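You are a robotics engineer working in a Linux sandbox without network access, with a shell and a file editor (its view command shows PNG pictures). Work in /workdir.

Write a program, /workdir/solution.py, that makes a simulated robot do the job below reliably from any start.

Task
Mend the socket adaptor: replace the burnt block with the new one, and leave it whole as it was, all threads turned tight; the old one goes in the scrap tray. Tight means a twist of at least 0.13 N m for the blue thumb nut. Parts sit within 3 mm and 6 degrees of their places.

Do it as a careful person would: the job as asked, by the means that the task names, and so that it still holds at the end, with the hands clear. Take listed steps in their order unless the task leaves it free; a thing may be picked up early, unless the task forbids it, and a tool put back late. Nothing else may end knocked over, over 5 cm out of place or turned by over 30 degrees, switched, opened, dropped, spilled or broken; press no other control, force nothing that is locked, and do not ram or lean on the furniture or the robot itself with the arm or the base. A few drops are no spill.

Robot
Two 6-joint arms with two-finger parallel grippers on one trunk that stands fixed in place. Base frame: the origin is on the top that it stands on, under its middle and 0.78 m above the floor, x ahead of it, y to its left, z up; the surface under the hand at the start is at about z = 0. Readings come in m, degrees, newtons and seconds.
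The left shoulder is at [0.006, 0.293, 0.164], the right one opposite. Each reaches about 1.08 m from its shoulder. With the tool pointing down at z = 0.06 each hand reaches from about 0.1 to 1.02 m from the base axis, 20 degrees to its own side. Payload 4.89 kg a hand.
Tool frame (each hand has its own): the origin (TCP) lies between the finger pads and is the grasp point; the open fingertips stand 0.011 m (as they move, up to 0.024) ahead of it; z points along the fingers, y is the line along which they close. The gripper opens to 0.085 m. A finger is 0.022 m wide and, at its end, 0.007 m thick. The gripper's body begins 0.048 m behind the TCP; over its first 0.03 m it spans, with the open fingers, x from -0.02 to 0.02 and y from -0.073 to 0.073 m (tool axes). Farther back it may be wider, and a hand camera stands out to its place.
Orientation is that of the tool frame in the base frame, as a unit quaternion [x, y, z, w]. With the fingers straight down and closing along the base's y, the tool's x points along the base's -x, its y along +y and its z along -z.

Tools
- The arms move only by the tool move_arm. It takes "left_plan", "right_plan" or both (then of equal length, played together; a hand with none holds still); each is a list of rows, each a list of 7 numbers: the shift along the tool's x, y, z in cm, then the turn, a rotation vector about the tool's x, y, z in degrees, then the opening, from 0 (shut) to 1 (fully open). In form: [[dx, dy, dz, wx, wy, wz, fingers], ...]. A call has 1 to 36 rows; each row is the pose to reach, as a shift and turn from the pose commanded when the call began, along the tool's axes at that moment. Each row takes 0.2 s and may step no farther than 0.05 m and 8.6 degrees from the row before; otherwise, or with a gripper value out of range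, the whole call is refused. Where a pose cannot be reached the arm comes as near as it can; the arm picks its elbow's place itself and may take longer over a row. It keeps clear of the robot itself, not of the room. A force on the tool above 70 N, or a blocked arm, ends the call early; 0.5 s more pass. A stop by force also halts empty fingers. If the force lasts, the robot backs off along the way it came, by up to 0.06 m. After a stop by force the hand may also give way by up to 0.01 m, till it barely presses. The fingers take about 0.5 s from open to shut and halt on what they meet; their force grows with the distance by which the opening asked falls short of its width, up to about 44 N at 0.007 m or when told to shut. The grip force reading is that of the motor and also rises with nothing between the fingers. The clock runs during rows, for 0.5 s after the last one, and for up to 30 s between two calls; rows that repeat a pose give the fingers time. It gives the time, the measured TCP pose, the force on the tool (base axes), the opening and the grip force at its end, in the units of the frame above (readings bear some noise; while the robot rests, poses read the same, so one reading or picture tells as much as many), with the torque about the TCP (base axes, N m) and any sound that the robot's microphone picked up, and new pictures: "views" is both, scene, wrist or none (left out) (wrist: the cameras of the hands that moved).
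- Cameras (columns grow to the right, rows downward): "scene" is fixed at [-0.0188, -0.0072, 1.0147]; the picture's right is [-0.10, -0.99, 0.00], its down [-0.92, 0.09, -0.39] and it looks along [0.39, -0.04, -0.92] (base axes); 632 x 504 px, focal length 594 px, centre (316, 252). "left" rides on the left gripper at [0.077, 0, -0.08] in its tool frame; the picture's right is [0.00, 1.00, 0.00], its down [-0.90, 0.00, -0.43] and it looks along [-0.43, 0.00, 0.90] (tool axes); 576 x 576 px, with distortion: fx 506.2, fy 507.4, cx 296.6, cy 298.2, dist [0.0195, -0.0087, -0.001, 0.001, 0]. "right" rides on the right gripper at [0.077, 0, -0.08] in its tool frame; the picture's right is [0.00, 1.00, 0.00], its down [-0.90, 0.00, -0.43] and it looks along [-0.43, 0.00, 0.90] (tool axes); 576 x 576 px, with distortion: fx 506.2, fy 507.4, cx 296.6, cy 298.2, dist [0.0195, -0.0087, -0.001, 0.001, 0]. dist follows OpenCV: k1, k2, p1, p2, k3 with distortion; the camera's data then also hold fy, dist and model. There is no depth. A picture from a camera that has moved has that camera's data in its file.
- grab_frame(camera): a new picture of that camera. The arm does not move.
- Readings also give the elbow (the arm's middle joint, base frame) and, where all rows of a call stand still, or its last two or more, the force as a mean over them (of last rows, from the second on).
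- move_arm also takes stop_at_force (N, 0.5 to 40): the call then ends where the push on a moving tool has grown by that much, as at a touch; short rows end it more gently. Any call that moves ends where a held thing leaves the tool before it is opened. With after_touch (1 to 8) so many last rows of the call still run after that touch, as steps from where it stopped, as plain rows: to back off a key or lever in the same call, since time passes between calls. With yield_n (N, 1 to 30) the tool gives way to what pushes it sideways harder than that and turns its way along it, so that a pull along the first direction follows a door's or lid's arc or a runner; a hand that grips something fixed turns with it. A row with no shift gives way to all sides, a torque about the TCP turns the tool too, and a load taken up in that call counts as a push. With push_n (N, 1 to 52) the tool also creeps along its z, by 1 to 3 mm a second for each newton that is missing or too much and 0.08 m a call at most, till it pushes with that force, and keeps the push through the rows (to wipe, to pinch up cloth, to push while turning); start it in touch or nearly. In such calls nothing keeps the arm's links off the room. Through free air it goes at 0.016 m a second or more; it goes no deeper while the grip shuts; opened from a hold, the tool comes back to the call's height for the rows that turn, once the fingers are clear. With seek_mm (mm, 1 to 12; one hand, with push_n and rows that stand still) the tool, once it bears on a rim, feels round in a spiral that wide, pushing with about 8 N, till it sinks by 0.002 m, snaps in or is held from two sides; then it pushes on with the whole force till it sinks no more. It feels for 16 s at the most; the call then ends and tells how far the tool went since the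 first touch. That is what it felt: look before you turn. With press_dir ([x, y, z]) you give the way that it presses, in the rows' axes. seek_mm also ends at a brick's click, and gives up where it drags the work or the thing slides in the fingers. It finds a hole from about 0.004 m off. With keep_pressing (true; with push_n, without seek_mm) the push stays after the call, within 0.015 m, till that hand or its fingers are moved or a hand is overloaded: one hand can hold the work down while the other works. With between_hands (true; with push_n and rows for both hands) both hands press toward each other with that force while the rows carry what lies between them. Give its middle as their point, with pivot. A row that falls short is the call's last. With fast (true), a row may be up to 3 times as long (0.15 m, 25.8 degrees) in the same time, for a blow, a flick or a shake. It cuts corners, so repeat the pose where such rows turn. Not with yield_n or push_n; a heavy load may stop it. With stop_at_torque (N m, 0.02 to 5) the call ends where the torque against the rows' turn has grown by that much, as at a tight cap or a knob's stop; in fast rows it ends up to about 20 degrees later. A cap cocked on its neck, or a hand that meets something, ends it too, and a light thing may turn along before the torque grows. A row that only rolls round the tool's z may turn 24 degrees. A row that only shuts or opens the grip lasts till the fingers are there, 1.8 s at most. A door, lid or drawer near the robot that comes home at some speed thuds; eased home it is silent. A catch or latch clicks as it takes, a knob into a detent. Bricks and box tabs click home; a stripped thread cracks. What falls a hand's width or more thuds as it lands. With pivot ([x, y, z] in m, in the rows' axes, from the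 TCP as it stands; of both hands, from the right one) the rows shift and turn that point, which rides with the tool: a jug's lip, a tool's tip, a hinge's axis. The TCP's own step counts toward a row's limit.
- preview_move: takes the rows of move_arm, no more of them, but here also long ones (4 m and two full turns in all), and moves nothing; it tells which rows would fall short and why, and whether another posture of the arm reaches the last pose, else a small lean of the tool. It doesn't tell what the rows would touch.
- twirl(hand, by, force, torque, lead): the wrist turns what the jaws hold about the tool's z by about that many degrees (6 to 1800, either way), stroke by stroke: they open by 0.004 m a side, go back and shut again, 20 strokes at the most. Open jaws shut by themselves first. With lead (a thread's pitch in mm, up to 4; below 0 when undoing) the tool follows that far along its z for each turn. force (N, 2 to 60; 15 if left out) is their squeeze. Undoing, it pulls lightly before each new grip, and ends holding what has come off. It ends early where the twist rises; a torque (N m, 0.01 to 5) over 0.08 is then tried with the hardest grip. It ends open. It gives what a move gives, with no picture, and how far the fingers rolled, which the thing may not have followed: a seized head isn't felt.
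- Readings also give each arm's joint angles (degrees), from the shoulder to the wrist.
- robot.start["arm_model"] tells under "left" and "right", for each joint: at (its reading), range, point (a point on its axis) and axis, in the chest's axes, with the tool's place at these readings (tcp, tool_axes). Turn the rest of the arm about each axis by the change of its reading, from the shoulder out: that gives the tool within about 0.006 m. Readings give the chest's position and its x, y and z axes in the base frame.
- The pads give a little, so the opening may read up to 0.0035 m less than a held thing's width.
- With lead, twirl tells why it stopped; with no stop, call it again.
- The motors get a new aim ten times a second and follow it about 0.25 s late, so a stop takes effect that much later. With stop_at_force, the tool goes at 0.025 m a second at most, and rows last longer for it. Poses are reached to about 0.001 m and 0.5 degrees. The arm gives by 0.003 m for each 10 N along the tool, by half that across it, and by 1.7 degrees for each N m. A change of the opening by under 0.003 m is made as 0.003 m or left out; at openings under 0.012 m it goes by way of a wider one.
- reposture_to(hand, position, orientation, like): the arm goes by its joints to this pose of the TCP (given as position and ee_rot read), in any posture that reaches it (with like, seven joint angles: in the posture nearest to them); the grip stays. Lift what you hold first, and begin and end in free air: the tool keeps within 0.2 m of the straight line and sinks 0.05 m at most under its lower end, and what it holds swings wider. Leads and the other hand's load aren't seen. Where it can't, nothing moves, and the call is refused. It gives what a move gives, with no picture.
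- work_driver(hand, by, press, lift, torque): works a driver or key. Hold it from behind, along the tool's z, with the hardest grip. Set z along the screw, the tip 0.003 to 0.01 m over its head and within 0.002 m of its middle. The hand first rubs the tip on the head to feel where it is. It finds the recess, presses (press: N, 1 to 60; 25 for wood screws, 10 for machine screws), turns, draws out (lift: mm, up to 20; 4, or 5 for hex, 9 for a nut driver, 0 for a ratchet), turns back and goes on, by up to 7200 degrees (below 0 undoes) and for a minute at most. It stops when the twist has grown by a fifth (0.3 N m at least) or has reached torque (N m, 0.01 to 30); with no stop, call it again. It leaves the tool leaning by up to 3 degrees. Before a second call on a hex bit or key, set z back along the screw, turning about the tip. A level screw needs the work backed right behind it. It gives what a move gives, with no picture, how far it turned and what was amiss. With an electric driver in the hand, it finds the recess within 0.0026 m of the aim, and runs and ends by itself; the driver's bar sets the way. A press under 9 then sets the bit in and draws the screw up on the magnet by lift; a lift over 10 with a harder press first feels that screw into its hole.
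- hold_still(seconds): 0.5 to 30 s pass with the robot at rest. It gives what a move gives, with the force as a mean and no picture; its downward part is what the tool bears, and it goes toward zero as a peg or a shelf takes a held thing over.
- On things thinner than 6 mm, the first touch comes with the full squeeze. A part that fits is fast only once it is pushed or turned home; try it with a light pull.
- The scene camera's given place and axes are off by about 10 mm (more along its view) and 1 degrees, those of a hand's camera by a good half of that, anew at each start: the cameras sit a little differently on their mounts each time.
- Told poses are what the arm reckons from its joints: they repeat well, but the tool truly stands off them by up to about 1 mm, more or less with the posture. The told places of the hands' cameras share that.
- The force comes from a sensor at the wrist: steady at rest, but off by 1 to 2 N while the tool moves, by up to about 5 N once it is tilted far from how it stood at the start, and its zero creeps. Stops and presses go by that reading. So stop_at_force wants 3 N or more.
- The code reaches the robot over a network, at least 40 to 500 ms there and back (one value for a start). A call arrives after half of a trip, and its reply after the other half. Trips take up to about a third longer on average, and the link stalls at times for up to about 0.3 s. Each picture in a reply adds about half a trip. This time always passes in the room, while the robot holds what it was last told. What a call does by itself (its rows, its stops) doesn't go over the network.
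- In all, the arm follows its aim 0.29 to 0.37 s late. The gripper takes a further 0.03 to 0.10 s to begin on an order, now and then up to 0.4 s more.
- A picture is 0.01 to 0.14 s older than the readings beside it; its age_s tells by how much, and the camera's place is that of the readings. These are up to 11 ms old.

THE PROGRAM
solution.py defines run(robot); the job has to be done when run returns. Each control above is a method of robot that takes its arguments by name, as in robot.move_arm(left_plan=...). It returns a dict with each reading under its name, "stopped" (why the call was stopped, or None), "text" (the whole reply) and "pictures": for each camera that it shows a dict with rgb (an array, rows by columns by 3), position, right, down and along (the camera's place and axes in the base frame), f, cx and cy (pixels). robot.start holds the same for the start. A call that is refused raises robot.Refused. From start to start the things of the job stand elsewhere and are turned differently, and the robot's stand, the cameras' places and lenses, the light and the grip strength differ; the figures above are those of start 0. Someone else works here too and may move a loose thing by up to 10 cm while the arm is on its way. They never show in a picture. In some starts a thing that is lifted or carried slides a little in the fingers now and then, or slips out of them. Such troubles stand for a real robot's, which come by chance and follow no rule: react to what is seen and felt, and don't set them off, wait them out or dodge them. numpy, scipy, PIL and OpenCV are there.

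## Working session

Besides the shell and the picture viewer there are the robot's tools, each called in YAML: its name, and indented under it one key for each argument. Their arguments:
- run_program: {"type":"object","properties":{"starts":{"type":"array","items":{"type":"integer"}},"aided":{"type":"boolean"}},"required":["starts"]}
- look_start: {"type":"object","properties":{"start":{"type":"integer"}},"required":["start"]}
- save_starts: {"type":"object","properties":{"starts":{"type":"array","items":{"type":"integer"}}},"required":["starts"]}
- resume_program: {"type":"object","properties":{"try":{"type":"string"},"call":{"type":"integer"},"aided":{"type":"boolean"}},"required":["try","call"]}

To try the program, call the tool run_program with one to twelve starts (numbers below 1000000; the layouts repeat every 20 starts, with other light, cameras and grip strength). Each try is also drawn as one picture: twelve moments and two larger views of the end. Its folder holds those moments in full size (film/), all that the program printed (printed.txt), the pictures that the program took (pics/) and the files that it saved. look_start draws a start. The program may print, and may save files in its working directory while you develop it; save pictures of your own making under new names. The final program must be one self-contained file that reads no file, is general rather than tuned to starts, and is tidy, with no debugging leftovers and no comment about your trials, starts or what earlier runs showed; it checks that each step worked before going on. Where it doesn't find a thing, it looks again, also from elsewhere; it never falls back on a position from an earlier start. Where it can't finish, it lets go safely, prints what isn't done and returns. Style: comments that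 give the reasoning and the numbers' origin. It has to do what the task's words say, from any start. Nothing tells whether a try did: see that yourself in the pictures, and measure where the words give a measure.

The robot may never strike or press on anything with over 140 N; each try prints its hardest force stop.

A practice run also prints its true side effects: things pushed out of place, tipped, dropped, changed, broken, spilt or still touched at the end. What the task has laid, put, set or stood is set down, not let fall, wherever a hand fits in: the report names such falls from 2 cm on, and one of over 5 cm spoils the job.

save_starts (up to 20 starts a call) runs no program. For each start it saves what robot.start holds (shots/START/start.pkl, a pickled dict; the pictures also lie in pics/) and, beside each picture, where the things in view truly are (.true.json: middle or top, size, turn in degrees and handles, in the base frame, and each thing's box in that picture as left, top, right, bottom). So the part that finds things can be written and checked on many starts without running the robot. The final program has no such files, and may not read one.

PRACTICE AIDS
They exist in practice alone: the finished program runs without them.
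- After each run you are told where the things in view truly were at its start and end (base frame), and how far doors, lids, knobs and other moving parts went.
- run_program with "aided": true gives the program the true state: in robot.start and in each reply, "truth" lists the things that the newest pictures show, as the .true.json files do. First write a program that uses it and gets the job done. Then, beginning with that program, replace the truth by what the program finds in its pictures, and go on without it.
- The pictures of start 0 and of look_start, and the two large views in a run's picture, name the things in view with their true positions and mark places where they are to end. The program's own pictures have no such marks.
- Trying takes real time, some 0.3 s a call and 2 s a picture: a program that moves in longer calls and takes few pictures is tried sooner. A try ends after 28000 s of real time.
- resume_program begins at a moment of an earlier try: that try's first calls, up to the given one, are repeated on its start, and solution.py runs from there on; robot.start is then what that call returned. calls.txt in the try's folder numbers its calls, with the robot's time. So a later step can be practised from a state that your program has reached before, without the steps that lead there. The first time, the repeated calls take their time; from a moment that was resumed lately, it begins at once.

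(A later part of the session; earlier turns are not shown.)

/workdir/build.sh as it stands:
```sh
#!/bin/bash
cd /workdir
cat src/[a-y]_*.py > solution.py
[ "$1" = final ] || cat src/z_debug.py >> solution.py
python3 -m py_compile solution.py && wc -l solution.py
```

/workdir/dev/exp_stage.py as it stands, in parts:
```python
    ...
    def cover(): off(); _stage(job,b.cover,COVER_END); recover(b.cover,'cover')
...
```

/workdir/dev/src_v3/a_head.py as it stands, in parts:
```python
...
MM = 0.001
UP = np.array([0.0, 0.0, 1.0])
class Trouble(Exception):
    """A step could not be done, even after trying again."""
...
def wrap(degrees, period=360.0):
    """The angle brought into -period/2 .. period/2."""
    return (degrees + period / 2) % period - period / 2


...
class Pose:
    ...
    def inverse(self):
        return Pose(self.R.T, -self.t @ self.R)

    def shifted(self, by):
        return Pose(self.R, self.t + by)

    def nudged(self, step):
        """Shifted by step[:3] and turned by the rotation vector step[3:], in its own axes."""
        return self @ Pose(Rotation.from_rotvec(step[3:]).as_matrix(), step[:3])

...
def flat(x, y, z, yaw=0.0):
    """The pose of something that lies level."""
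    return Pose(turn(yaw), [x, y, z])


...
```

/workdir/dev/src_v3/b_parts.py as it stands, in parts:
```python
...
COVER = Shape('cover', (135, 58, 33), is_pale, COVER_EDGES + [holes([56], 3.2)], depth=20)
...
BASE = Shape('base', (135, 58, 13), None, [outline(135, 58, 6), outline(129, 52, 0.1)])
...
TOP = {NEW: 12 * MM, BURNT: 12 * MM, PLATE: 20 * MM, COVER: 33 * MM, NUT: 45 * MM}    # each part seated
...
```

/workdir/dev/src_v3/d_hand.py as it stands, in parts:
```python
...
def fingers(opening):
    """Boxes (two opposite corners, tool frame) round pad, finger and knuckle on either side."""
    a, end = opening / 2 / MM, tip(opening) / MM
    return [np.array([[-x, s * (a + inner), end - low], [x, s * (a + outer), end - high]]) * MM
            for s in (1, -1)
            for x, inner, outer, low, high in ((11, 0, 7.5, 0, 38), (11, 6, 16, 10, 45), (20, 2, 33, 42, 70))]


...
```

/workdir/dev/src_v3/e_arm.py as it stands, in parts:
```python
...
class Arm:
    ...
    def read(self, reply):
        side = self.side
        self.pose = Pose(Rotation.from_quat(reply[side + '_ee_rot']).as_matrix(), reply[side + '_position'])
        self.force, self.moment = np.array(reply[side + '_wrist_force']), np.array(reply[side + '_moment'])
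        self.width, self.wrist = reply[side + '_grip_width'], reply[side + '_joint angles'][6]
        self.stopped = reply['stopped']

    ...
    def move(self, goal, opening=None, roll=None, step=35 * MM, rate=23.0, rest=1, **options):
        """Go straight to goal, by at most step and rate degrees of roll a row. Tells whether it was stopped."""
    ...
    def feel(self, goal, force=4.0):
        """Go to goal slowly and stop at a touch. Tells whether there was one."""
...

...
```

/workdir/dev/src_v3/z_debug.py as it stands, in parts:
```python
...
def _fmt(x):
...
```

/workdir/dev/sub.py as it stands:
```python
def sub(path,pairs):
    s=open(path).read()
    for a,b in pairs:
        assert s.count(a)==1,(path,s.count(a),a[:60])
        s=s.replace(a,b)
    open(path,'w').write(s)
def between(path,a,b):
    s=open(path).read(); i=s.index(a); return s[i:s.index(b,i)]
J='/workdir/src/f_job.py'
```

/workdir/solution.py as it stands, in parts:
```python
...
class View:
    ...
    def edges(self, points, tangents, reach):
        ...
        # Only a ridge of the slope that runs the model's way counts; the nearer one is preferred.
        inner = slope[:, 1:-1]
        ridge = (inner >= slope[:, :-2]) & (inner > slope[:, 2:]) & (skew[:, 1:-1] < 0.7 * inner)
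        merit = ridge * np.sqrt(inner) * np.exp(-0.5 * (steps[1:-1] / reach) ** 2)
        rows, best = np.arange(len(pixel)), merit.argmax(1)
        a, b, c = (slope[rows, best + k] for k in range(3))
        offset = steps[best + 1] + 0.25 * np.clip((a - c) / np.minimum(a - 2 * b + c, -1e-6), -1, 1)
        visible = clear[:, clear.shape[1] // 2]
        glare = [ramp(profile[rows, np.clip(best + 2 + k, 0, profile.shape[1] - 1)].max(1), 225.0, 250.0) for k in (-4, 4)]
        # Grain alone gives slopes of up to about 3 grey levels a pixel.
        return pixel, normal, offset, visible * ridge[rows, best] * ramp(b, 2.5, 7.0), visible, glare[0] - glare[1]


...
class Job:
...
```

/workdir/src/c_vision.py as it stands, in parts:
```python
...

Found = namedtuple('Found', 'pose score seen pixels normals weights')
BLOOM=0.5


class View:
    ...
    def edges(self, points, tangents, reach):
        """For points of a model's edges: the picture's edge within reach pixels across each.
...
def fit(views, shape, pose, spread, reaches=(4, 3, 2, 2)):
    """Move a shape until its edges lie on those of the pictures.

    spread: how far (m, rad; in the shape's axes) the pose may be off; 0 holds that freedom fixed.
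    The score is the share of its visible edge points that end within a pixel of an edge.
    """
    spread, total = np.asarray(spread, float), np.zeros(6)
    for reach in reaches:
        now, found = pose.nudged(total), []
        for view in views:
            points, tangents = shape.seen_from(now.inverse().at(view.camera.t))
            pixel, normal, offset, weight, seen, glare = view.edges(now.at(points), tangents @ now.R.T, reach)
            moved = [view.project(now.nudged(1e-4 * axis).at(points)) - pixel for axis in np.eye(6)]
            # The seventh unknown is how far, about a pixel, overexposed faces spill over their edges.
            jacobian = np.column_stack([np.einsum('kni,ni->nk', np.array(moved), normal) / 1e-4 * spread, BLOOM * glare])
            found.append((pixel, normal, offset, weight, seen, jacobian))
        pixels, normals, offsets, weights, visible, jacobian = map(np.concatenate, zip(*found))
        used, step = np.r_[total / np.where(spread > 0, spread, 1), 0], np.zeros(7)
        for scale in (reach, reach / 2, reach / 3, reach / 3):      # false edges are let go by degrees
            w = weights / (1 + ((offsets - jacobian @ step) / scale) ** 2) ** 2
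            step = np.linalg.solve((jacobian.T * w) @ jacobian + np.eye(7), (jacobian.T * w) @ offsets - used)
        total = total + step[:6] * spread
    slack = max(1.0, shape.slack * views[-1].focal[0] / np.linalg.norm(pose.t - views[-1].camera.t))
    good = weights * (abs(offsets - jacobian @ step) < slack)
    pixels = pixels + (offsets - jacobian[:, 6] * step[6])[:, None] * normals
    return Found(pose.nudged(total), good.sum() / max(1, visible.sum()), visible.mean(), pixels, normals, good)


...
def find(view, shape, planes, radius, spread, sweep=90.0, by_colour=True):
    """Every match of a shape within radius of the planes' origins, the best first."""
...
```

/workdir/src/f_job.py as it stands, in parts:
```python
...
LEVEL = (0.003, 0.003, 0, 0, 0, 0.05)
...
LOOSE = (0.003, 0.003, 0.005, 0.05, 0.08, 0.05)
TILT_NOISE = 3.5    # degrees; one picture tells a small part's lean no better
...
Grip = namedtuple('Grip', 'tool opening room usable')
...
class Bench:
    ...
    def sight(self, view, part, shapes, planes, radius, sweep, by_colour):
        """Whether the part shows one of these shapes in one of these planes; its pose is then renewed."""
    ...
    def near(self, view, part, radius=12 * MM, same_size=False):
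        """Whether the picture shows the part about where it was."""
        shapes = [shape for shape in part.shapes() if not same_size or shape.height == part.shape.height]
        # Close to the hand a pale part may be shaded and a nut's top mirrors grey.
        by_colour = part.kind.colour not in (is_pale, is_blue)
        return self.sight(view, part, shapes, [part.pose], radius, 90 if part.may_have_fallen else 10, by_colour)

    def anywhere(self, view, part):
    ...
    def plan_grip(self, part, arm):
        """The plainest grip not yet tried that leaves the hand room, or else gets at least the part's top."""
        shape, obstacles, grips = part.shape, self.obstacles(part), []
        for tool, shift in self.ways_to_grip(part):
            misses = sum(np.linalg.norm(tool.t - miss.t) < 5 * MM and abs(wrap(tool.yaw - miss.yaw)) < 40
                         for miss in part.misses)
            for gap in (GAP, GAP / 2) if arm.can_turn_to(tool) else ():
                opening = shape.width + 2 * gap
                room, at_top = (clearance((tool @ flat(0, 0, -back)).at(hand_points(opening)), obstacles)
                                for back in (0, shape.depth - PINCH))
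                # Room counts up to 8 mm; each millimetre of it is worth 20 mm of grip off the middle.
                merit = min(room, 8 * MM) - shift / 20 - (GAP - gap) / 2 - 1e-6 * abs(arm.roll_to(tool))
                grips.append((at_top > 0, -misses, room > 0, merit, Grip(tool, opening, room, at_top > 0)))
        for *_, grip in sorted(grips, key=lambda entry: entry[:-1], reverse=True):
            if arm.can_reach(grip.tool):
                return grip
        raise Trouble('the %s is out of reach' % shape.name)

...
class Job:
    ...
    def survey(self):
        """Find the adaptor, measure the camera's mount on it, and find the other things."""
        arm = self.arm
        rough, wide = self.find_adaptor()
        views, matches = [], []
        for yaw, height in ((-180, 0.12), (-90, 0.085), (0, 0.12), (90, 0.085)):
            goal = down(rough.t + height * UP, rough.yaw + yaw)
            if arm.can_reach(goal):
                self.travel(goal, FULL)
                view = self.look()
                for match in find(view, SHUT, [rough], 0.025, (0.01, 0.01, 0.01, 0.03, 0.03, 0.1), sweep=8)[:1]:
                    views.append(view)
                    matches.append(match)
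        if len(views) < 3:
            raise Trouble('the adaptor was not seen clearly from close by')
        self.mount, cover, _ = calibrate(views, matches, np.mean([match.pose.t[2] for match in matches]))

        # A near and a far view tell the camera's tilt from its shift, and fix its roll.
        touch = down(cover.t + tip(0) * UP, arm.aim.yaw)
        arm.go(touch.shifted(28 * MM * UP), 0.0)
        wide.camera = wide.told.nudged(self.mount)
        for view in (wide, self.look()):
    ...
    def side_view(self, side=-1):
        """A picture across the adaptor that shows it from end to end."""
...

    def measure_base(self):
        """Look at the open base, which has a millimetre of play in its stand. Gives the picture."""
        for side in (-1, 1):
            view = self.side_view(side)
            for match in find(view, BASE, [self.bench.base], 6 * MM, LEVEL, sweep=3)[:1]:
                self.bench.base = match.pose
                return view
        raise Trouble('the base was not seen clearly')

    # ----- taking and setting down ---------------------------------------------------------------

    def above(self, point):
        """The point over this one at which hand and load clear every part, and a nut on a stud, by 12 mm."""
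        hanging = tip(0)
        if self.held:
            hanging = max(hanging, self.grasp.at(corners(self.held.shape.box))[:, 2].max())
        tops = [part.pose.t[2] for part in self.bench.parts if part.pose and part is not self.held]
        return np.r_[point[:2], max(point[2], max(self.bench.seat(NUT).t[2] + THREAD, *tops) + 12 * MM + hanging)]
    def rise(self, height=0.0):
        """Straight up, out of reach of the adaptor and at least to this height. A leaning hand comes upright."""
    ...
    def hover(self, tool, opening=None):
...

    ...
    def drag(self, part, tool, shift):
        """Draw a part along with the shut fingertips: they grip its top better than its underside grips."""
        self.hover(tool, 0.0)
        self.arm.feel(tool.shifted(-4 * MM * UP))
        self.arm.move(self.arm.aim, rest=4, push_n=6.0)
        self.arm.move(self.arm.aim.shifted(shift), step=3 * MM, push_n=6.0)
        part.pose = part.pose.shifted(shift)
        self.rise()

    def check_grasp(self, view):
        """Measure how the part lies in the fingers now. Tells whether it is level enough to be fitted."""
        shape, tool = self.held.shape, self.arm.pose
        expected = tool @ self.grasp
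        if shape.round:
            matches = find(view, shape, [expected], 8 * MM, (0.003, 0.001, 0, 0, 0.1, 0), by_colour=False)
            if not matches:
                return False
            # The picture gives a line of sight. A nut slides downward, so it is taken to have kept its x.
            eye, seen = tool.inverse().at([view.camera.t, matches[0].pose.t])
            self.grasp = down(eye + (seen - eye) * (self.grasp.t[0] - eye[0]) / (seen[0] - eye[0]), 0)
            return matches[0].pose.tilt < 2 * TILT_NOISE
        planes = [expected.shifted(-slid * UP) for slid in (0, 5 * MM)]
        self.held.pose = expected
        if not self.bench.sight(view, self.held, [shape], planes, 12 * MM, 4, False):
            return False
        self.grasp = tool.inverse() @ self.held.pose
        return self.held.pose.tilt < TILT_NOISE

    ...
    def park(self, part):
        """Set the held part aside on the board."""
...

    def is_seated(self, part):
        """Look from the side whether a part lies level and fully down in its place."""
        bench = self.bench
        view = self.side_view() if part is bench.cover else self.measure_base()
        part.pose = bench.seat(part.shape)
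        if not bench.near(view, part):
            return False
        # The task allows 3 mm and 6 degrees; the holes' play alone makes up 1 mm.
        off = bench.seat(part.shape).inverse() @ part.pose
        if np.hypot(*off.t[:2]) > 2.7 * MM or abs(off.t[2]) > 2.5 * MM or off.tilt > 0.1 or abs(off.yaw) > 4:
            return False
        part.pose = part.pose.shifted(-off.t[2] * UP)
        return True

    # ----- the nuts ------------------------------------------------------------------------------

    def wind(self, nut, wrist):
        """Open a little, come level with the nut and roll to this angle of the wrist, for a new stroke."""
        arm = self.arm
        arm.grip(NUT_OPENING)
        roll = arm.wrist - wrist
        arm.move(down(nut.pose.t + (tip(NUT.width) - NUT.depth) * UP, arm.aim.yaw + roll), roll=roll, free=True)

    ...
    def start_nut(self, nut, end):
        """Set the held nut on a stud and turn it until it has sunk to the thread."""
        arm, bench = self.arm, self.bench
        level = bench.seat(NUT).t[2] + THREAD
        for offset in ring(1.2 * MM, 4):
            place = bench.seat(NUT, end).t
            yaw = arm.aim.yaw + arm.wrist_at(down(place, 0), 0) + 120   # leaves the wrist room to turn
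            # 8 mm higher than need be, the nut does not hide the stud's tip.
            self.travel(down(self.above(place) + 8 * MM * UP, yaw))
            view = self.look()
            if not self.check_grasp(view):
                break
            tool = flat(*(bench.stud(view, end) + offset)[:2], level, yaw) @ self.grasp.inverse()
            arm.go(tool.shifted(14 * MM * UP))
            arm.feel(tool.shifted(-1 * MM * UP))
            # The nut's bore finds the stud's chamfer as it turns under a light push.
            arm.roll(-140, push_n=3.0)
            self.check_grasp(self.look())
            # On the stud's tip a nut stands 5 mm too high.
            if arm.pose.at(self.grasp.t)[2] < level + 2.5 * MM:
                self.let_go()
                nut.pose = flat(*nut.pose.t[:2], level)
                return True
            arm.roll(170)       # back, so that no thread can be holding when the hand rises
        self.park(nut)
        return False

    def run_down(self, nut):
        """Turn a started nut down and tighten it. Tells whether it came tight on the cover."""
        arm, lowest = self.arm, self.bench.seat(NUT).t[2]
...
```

View /workdir/start0/pics/000_scene.png

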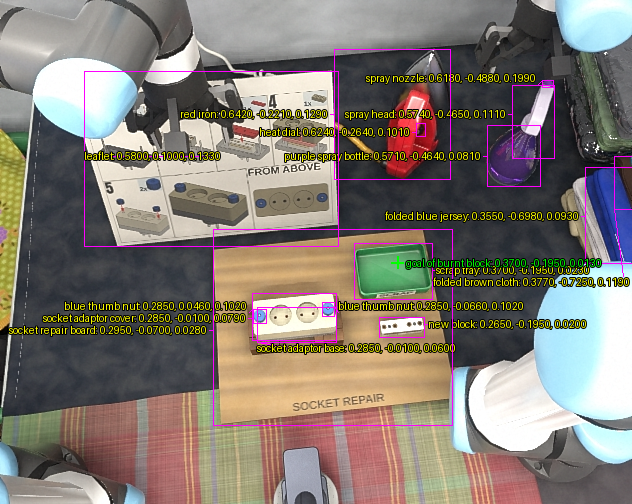

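```bash
cd /workdir && cat dev/v/evalfit.py; ls runs/026_start160 | head -20; cat runs/026_start160/printed.txt
```

```text
from col import *
import re,collections
SH={'NEW':NEW,'COVER':COVER,'PLATE':PLATE,'BURNT':BURNT,'new block':NEW,'cover':COVER,'guard plate':PLATE,'burnt block':BURNT}
def one(run):
    out=[]; n=None
    try: L=open(run+'/log.txt').read().split('\n')
    except Exception: return out
    for l in L:
        m=re.match(r'(\d+) PIC',l)
        if m: n=int(m.group(1))
        m=re.match(r'   >> find ([A-Za-z ]+) -> \[\[(\S+), (\S+), (\S+)\] y(\S+)',l)
        if not(m and n and m.group(1) in SH): continue
        sh=SH[m.group(1)]; p=np.array([float(m.group(k))/1000 for k in (2,3,4)])
        if p[2]>0.11: continue
        try: d,v=load(run+'/p%03d.pkl'%n)
        except Exception: continue
        if not d.get('base') or not d['truth']: continue
        key={NEW:'new',COVER:'cover',PLATE:'guard',BURNT:'burnt'}[sh]
        t=[t for t in d['truth'] if key in t['name'] and 'centre' in t]
        if not t or t[0]['tilt']>0.5 or np.hypot(*(p[:2]-t[0]['centre'][:2]))>0.004: continue
        b=d['base'][1][2]; zs=np.array([b+TOP[sh],b+BOARD_TOP+sh.height,b+BOARD_TOP+sh.height+TRAY_FLOOR][:3 if sh is BURNT else 2]); z=zs[np.argmin(abs(zs-p[2]))]
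        if abs(z-p[2])>0.006: continue
        f=fit([v],sh,flat(p[0]+.0005,p[1]-.0005,z,float(m.group(5))),LOOSE)
        dist=np.linalg.norm(v.camera.t-p)
        out.append((sh.name,'far' if dist>0.3 else 'mid' if dist>0.15 else 'close',f.score,(f.pose.t[2]-z)*1000,f.pose.tilt,np.degrees(abs(f.pose.R[2,0])),np.hypot(*(f.pose.t[:2]-t[0]['centre'][:2]))*1000,run[-12:],n))
    return out
if __name__=='__main__':
    with Pool(2) as p: R=sum(p.map(one,[r for r in sorted(glob.glob('/workdir/runs/0*')) if r.split('/')[-1]>='014']),[])
    G=collections.defaultdict(list)
    for r in R: G[r[:2]].append(r[2:])
    for k,S in sorted(G.items()):
        A=np.array([s[:5] for s in S]); q=lambda c,ps:np.round(np.percentile(A[:,c],ps),2).tolist()
        print(k,len(S),'score',q(0,[0,5,50]),'dz',q(1,[0,5,50,95,100]),'tilt',q(2,[50,95,100]),'pitch',q(3,[100]),'xy',q(4,[50,95]),S[np.argmax(A[:,2])][-2:])
calls.txt
film
film.png
log.txt
p005.pkl
p007.pkl
p009.pkl
p012.pkl
p014.pkl
p016.pkl
p024.pkl
p026.pkl
p029.pkl
p063.pkl
p068.pkl
p070.pkl
p073.pkl
p107.pkl
p112.pkl
p115.pkl
staged new block shallow is shallow [297.9, -181.4, 31.0] y90.6 t0.0 gap 15.9 call 173
TROUBLE Trouble('the new block could not be taken') call 287
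staged new block narrow is narrow [293.8, -230.3, 30.8] y90.5 t0.0 gap 21.2 call 297
   done in 14 calls
no ('drag',) for new block
   done in 15 calls
staged guard plate off is off [202.1, -93.2, 17.6] y90.3 t0.0 gap 10.0 call 338
   done in 14 calls
no ('drag',) for guard plate
no ('shallow',) for guard plate
   done in 15 calls
staged cover narrow is narrow [375.5, -8.7, 42.0] y90.7 t0.0 gap 21.0 call 386
   done in 14 calls
no ('shallow',) for cover
staged cover drag is drag [372.4, -27.0, 41.9] y90.5 t0.0 gap 17.8 call 412
   done in 24 calls
no ('off', 'narrow') for thumb nut
no ('shallow',) for thumb nut
no ('drag',) for thumb nut
A nut was tightened with 0.26 N m.
   done in 58 calls
calls 507 clock 1203.1 wall 1658 began 04:59:09
```

```bash
cd /workdir && ./build.sh final && cd dev/v && cat col.py | head -30; time python3 evalfit.py; cd /workdir; sed -i 's/\.max(1), 225.0, 250.0)/.min(1), 200.0, 245.0)/' solution.py; cd dev/v; echo MIN; python3 evalfit.py
```

```text
1524 solution.py
import sys,pickle,glob
sys.path.insert(0,'/workdir')
from solution import *
from multiprocessing import Pool
def load(f):
    d=pickle.load(open(f,'rb')); pic=dict(d['pic']); pic['rgb']=cv2.imdecode(pic['png'],1)
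    tool=Pose(Rotation.from_quat(d['q']).as_matrix(),d['p'])
    return d,View(pic,d['mount'],[] if d.get('held') else [tool.at(corners(b)) for b in fingers(d['width'])])
KEY={'new block':(NEW,11),'burnt':(BURNT,11),'cover':(COVER,16.5),'guard':(PLATE,4),'nut':(NUT,6)}
def one(run):
    out={}
    fs=sorted(glob.glob(run+'/p[0-9]*.pkl'))
    if not fs: return run,out
    try: d,v=load(fs[0])
    except Exception: return run,out
    if not d.get('truth'): return run,out
    last=pickle.load(open(fs[-1],'rb')); v.camera=v.told.nudged(last['mount'])
    T={t['name']:t for t in d['truth'] if 'centre' in t}
    def med(pose,sh,name):
        x,y=np.meshgrid(np.linspace(-0.45,0.45,21)*sh.length,np.linspace(-0.45,0.45,11)*sh.width)
        rgb,clear=v.sample(v.project(pose.at(np.stack([x,y,0*x],-1)))); clear&=sh.face(x,y)
        if clear.any(): out[name]=(round(coloured(v,sh,pose),2),np.median(rgb[clear],0).astype(int).tolist())
    c=[t for n,t in T.items() if 'cover' in n]
    if not c: return run,out
    bx,by,_=c[0]['centre']
    med(flat(bx+.01,by-.06,.009,90),BOARD,'board'); med(flat(bx+.085,by-.185,.037,90),TRAY,'tray'); med(flat(bx-.02,by-.185,.031,90),NEW,'new'); med(flat(bx,by,.096,90),COVER,'cover'); med(flat(bx,by+.056,.108,90),NUT,'nut')
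    return run,out
if __name__=='__main__':
    with Pool(8) as p:
        R=[(r,o) for r,o in p.map(one,sorted(glob.glob('/workdir/runs/0*'))) if o]
('burnt block', 'close') 40 score [0.89, 0.91, 0.95] dz [-0.76, -0.44, 0.2, 0.75, 0.85] tilt [0.35, 0.76, 0.91] pitch [0.84] xy [0.49, 1.1] ('/015_start34', 139)
('burnt block', 'far') 43 score [0.95, 0.97, 0.99] dz [-1.32, -0.78, 0.02, 0.94, 1.27] tilt [1.22, 2.49, 2.98] pitch [1.52] xy [0.95, 1.59] ('026_start173', 177)
('burnt block', 'mid') 80 score [0.64, 0.91, 0.96] dz [-1.6, -1.22, 2.12, 3.71, 8.32] tilt [1.74, 2.59, 3.57] pitch [3.53] xy [0.89, 2.21] ('025_start143', 151)
('cover', 'close') 109 score [0.84, 0.89, 0.92] dz [-0.36, -0.21, 0.02, 0.25, 0.47] tilt [0.17, 0.34, 0.43] pitch [0.26] xy [0.55, 1.04] ('026_start164', 115)
('cover', 'far') 22 score [0.99, 0.99, 0.99] dz [-0.14, 0.22, 0.97, 1.32, 1.52] tilt [0.64, 0.94, 1.14] pitch [0.42] xy [0.89, 1.19] ('026_start173', 185)
('cover', 'mid') 290 score [0.75, 0.81, 0.98] dz [-0.43, -0.24, 0.06, 0.41, 0.76] tilt [0.18, 0.39, 0.8] pitch [0.42] xy [0.59, 1.07] ('026_start173', 387)
('guard plate', 'close') 90 score [0.63, 0.95, 0.99] dz [-0.23, -0.09, 0.13, 0.41, 0.7] tilt [0.19, 0.4, 1.25] pitch [1.25] xy [0.52, 1.07] ('026_start173', 326)
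('guard plate', 'far') 19 score [0.83, 0.98, 1.0] dz [-5.0, -2.55, -1.57, -1.04, -0.63] tilt [3.36, 4.04, 4.04] pitch [1.35] xy [1.94, 2.35] ('026_start160', 203)
('guard plate', 'mid') 175 score [0.97, 0.98, 1.0] dz [-1.82, -1.15, -0.0, 0.66, 1.11] tilt [0.32, 0.83, 1.2] pitch [0.79] xy [0.52, 1.19] ('/015_start34', 184)
('new block', 'close') 77 score [0.87, 0.9, 0.95] dz [-0.36, -0.27, 0.07, 0.31, 0.36] tilt [0.21, 0.59, 0.97] pitch [0.29] xy [0.41, 0.98] ('019_start104', 326)
('new block', 'far') 39 score [0.74, 0.75, 0.78] dz [-2.11, -1.39, 1.16, 3.21, 4.01] tilt [1.59, 3.05, 3.96] pitch [1.96] xy [0.76, 3.08] ('019_start102', 128)
('new block', 'mid') 177 score [0.51, 0.83, 0.99] dz [-1.41, -0.52, 0.07, 2.05, 4.45] tilt [0.6, 1.76, 2.48] pitch [2.45] xy [0.5, 1.18] ('019_start102', 331)
MIN
('burnt block', 'close') 40 score [0.89, 0.91, 0.95] dz [-0.76, -0.44, 0.2, 0.75, 0.85] tilt [0.35, 0.76, 0.91] pitch [0.84] xy [0.49, 1.1] ('/015_start34', 139)
('burnt block', 'far') 43 score [0.95, 0.97, 0.99] dz [-1.32, -0.78, 0.02, 0.94, 1.27] tilt [1.22, 2.49, 2.98] pitch [1.52] xy [0.95, 1.59] ('026_start173', 177)
('burnt block', 'mid') 80 score [0.64, 0.91, 0.96] dz [-1.6, -1.22, 2.12, 3.71, 8.32] tilt [1.74, 2.59, 3.57] pitch [3.53] xy [0.89, 2.21] ('025_start143', 151)
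('cover', 'close') 109 score [0.84, 0.89, 0.92] dz [-0.35, -0.21, 0.02, 0.25, 0.44] tilt [0.16, 0.34, 0.44] pitch [0.26] xy [0.55, 1.05] ('026_start164', 115)
('cover', 'far') 22 score [0.99, 0.99, 0.99] dz [-0.18, 0.32, 1.05, 1.61, 1.76] tilt [0.64, 0.94, 1.11] pitch [0.37] xy [0.98, 1.21] ('026_start173', 185)
('cover', 'mid') 290 score [0.75, 0.81, 0.98] dz [-0.42, -0.24, 0.06, 0.4, 0.78] tilt [0.18, 0.38, 0.78] pitch [0.42] xy [0.59, 1.06] ('026_start173', 387)
('guard plate', 'close') 90 score [0.63, 0.95, 0.99] dz [-0.23, -0.04, 0.15, 0.46, 0.77] tilt [0.18, 0.36, 1.07] pitch [1.07] xy [0.52, 1.06] ('026_start173', 326)
('guard plate', 'far') 19 score [0.83, 0.97, 1.0] dz [-0.56, -0.41, 0.02, 1.61, 2.48] tilt [1.0, 1.74, 1.86] pitch [1.02] xy [1.77, 2.1] ('026_start160', 280)
('guard plate', 'mid') 175 score [0.75, 0.84, 1.0] dz [-0.31, -0.08, 0.33, 2.37, 4.6] tilt [0.37, 1.26, 1.88] pitch [1.83] xy [0.53, 1.44] ('026_start173', 362)
('new block', 'close') 77 score [0.87, 0.91, 0.95] dz [-0.35, -0.28, 0.07, 0.3, 0.35] tilt [0.21, 0.58, 1.01] pitch [0.29] xy [0.41, 0.99] ('019_start104', 326)
('new block', 'far') 39 score [0.75, 0.77, 0.78] dz [-2.22, -1.49, 1.05, 2.35, 2.56] tilt [1.54, 2.48, 2.6] pitch [1.97] xy [0.78, 2.51] ('026_start160', 287)
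('new block', 'mid') 177 score [0.52, 0.83, 0.99] dz [-1.7, -0.6, 0.01, 2.03, 4.48] tilt [0.66, 1.79, 2.25] pitch [2.24] xy [0.51, 1.15] ('019_start102', 331)
real	0m7.825s
user	0m11.808s
sys	0m0.861s
```

```bash
cd /workdir && cp -r src dev/src_v4 && python3 - <<'E'
exec(open('/workdir/dev/sub.py').read())
V='/workdir/src/c_vision.py'
sub(V,[("""weights')
BLOOM=0.5
""","""weights')
"""),
("""            # The seventh unknown is how far, about a pixel, overexposed faces spill over their edges.
            jacobian = np.column_stack([np.einsum('kni,ni->nk', np.array(moved), normal) / 1e-4 * spread, BLOOM * glare])
""","""            jacobian = np.einsum('kni,ni->nk', np.array(moved), normal) / 1e-4 * spread
            # A seventh unknown is how far overexposed faces spill over their edges: about half a pixel.
            jacobian = np.column_stack([jacobian, 0.5 * glare])
""")])
sub('/workdir/src/d_hand.py',[("(11, 6, 16, 10, 45)","(11, 6, 16, 5, 45)")])
sub(J,[("""        # Close to the hand a pale part may be shaded and a nut's top mirrors grey.
        by_colour = part.kind.colour not in (is_pale, is_blue)
        return self.sight(view, part, shapes, [part.pose], radius, 90 if part.may_have_fallen else 10, by_colour)
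""","""        # Close to the hand, shade and glare change the colours. Only the tray's edges are too few to do without.
        sweep = 90 if part.may_have_fallen else 10
        return self.sight(view, part, shapes, [part.pose], radius, sweep, by_colour=part is self.tray)
"""),
("""                grips.append((at_top > 0, -misses, room > 0, merit, Grip(tool, opening, room, at_top > 0)))
""","""                usable = room > 0 or (at_top > 0 and len(part.misses) < 2)
                grips.append((usable, -misses, room > 0, merit, Grip(tool, opening, room, usable)))
"""),
("""        \"\"\"The plainest grip not yet tried that leaves the hand room, or else gets at least the part's top.\"\"\"
""","""        \"\"\"The plainest grip not yet tried that leaves the hand room, or else (twice) one that gets the top.\"\"\"
"""),
(between(J,"    def measure_base(self):","    # ----- taking and setting down"),
'''    def measure_base(self, sides=(-1, 1)):
        """Look where the base is, by its rim or by the cover on it. Gives the picture."""
        bench = self.bench
        shut = np.linalg.norm(bench.cover.pose.t - bench.seat(COVER).t) < 3 * MM
        shape, top = (COVER, TOP[COVER] * UP) if shut else (BASE, 0 * UP)
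        for side in sides:
            view = self.side_view(side)
            # It has a millimetre of play in its stand, but the board under that can be nudged.
            for radius, sweep in ((6 * MM, 3), (40 * MM, 12)):
                for match in find(view, shape, [bench.base.shifted(top)], radius, LEVEL, sweep, by_colour=False)[:1]:
                    bench.base = match.pose.shifted(-top)
                    if shut:
                        bench.cover.pose = match.pose
                    return view
        raise Trouble('the base was not seen clearly')

'''),
(between(J,"        self.hover(tool, 0.0)\n","    def check_grasp"),
'''        arm = self.arm
        self.hover(tool, 0.0)
        # With no touch at the part's height it has been moved, and the fingertips would drag the board.
        if arm.feel(tool.shifted(-4 * MM * UP)) and arm.pose.t[2] < tool.t[2] + 3 * MM:
            arm.move(arm.aim, rest=4, push_n=6.0)
            start = arm.pose.t
            # A part slides at about 3 N, the board at 9 N.
            arm.move(arm.aim.shifted(shift), step=3 * MM, push_n=6.0, stop_at_force=7.0)
            part.pose, part.misses = part.pose.shifted((arm.pose.t - start) * [1, 1, 0]), []
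        self.rise()

'''),
(between(J,"    def is_seated(self, part):","    # ----- the nuts ---"),
'''    def is_seated(self, part):
        """Look from one side, in doubt from both, whether a part lies level and fully down in its place."""
        bench, views = self.bench, []
        for side in (-1, 1):
            views.append(self.side_view(side) if part is bench.cover else self.measure_base((side, -side)))
            seat = part.pose = bench.seat(part.shape)
            if bench.near(views[-1], part):
                off = seat.inverse() @ fit(views, part.shape, part.pose, LOOSE).pose
                # The task allows 3 mm and 6 degrees; the holes' play alone makes up 1 mm.
                if (np.hypot(*off.t[:2]) < 2.7 * MM and abs(off.t[2]) < 2.5 * MM
                        and off.tilt < TILT_NOISE and abs(wrap(off.yaw, 180)) < 4):
                    part.pose = seat @ flat(*off.t[:2], 0, off.yaw)
                    return True
        return False

'''),
("""        self.park(nut)
        return False

    def run_down""","""        self.park(nut)
        self.measure_base()
        return False

    def run_down"""),
])
E
./build.sh && grep -n "exp_drop" -r dev/*.py | head; cat dev/exp_drop.py
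```

```text
1608 solution.py

# ---- synthetic drops (development only) ----
import random as _rnd
_DROP={'fuse':None,'n':0,'want':None,'count':{}}
_old_getattr=_Spy.__getattr__
def _ga(s,name):
    call=_old_getattr(s,name)
    if name!='move_arm': return call
    def c(**kw):
        f=_DROP['fuse']
        if f is None or not s.job.held or 'right_plan' not in kw or 'stop_at_force' in kw or 'push_n' in kw or kw['right_plan'][-1][6]>0:
            if not s.job or not s.job.held or 'stop_at_force' in kw: _DROP['fuse']=None
            return call(**kw)
        rows=[list(r) for r in kw['right_plan']]
        if f>=len(rows):
            _DROP['fuse']=f-len(rows); return call(**kw)
        for r in rows[f:]: r[6]=min(1,(s.job.held.shape.width+0.02)/FULL)
        rows=rows[:f+3]
        call(right_plan=rows); r=dict(call(right_plan=[[0]*7])); r['stopped']='held thing left the tool (synthetic)'
        _DROP['fuse']=None; _DROP['n']+=1; nm=s.job.held.shape.name; _DROP['count'][nm]=_DROP['count'].get(nm,0)+1
        _DROP['last']=(nm,np.round(np.array(r['right_position'])*1000).astype(int).tolist())
        return r
    return c
_Spy.__getattr__=_ga
_hold=Job.hold
def _hold2(self,part):
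    _hold(self,part)
    nm=part.shape.name
    if not getattr(self,'no_drop',False) and _DROP['want'](nm,_DROP['count'].get(nm,0),self): _DROP['fuse']=_rnd.randint(2,10)
Job.hold=_hold2
_KEY={'thumb nut':'nut','cover':'cover','guard plate':'plate','burnt block':'burnt','new block':'new b'}
def _report(job):
    nm,at=_DROP.pop('last')
    job.arm.rest()
    seen={}
    for v in job.overviews(job.bench.base.t,(0,90)):
        for t in _SPY[0].truth or []:
            if _KEY[nm] in t['name'] and 'centre' in t: seen[tuple(np.round((np.array(t['centre'])-[*job.bench.base.t[:2],0])*1000/5).astype(int)*5)]=(t['yaw'],t['tilt'])
    b=np.round(job.bench.base.t*1000).astype(int)
    print('DROP',nm,'p%d'%_SPY[0].n,'from',[at[0]-b[0],at[1]-b[1],at[2]],'->',' '.join('%d,%d,%d y%d t%d;'%(*k,*v) for k,v in seen.items()))
_pick=Job.pick
def _pick2(self,part):
    if 'last' in _DROP: _report(self)
    _pick(self,part)
Job.pick=_pick2
def _exp(robot):
    _rnd.seed(); mode=_rnd.choice(MODES)
    print('mode',mode)
    _DROP['want']=lambda nm,n,job: nm in mode and n<mode[nm] and _rnd.random()<0.8
    job=Job(robot); job.clear_left_arm(); job.survey()
    for what,how in job.steps()[:STEPS]:
        try: how()
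        except Trouble as e:
            print('TROUBLE',what,e)
            if job.held or not any(k in what for k in ('nut','burnt')): break
    job.withdraw()
_run=_exp
```

```bash
cd /workdir && python3 - <<'E'
exec(open('/workdir/dev/sub.py').read())
sub(J,[("abs(wrap(off.yaw, 180)) < 4","abs(off.yaw) < 4")])
E
cat > dev/exp_both.py <<'E'

# ---- both sides (development only) ----
_seated=Job.is_seated
def _seated2(self,part):
    r=_seated(self,part); b=self.bench; keep=part.pose
    views=[self.side_view(s) for s in (-1,1)]
    out=[b.seat(part.shape).inverse()@fit(v,part.shape,keep,LOOSE).pose for v in (views[:1],views[1:],views)]
    print('  seated',part.shape.name,r,' | '.join(_fmt(o) for o in out))
    return r
Job.is_seated=_seated2
E
./build.sh && cat dev/exp_moved.py dev/exp_both.py >> solution.py && python3 -m py_compile solution.py
```

```text
1608 solution.py
```

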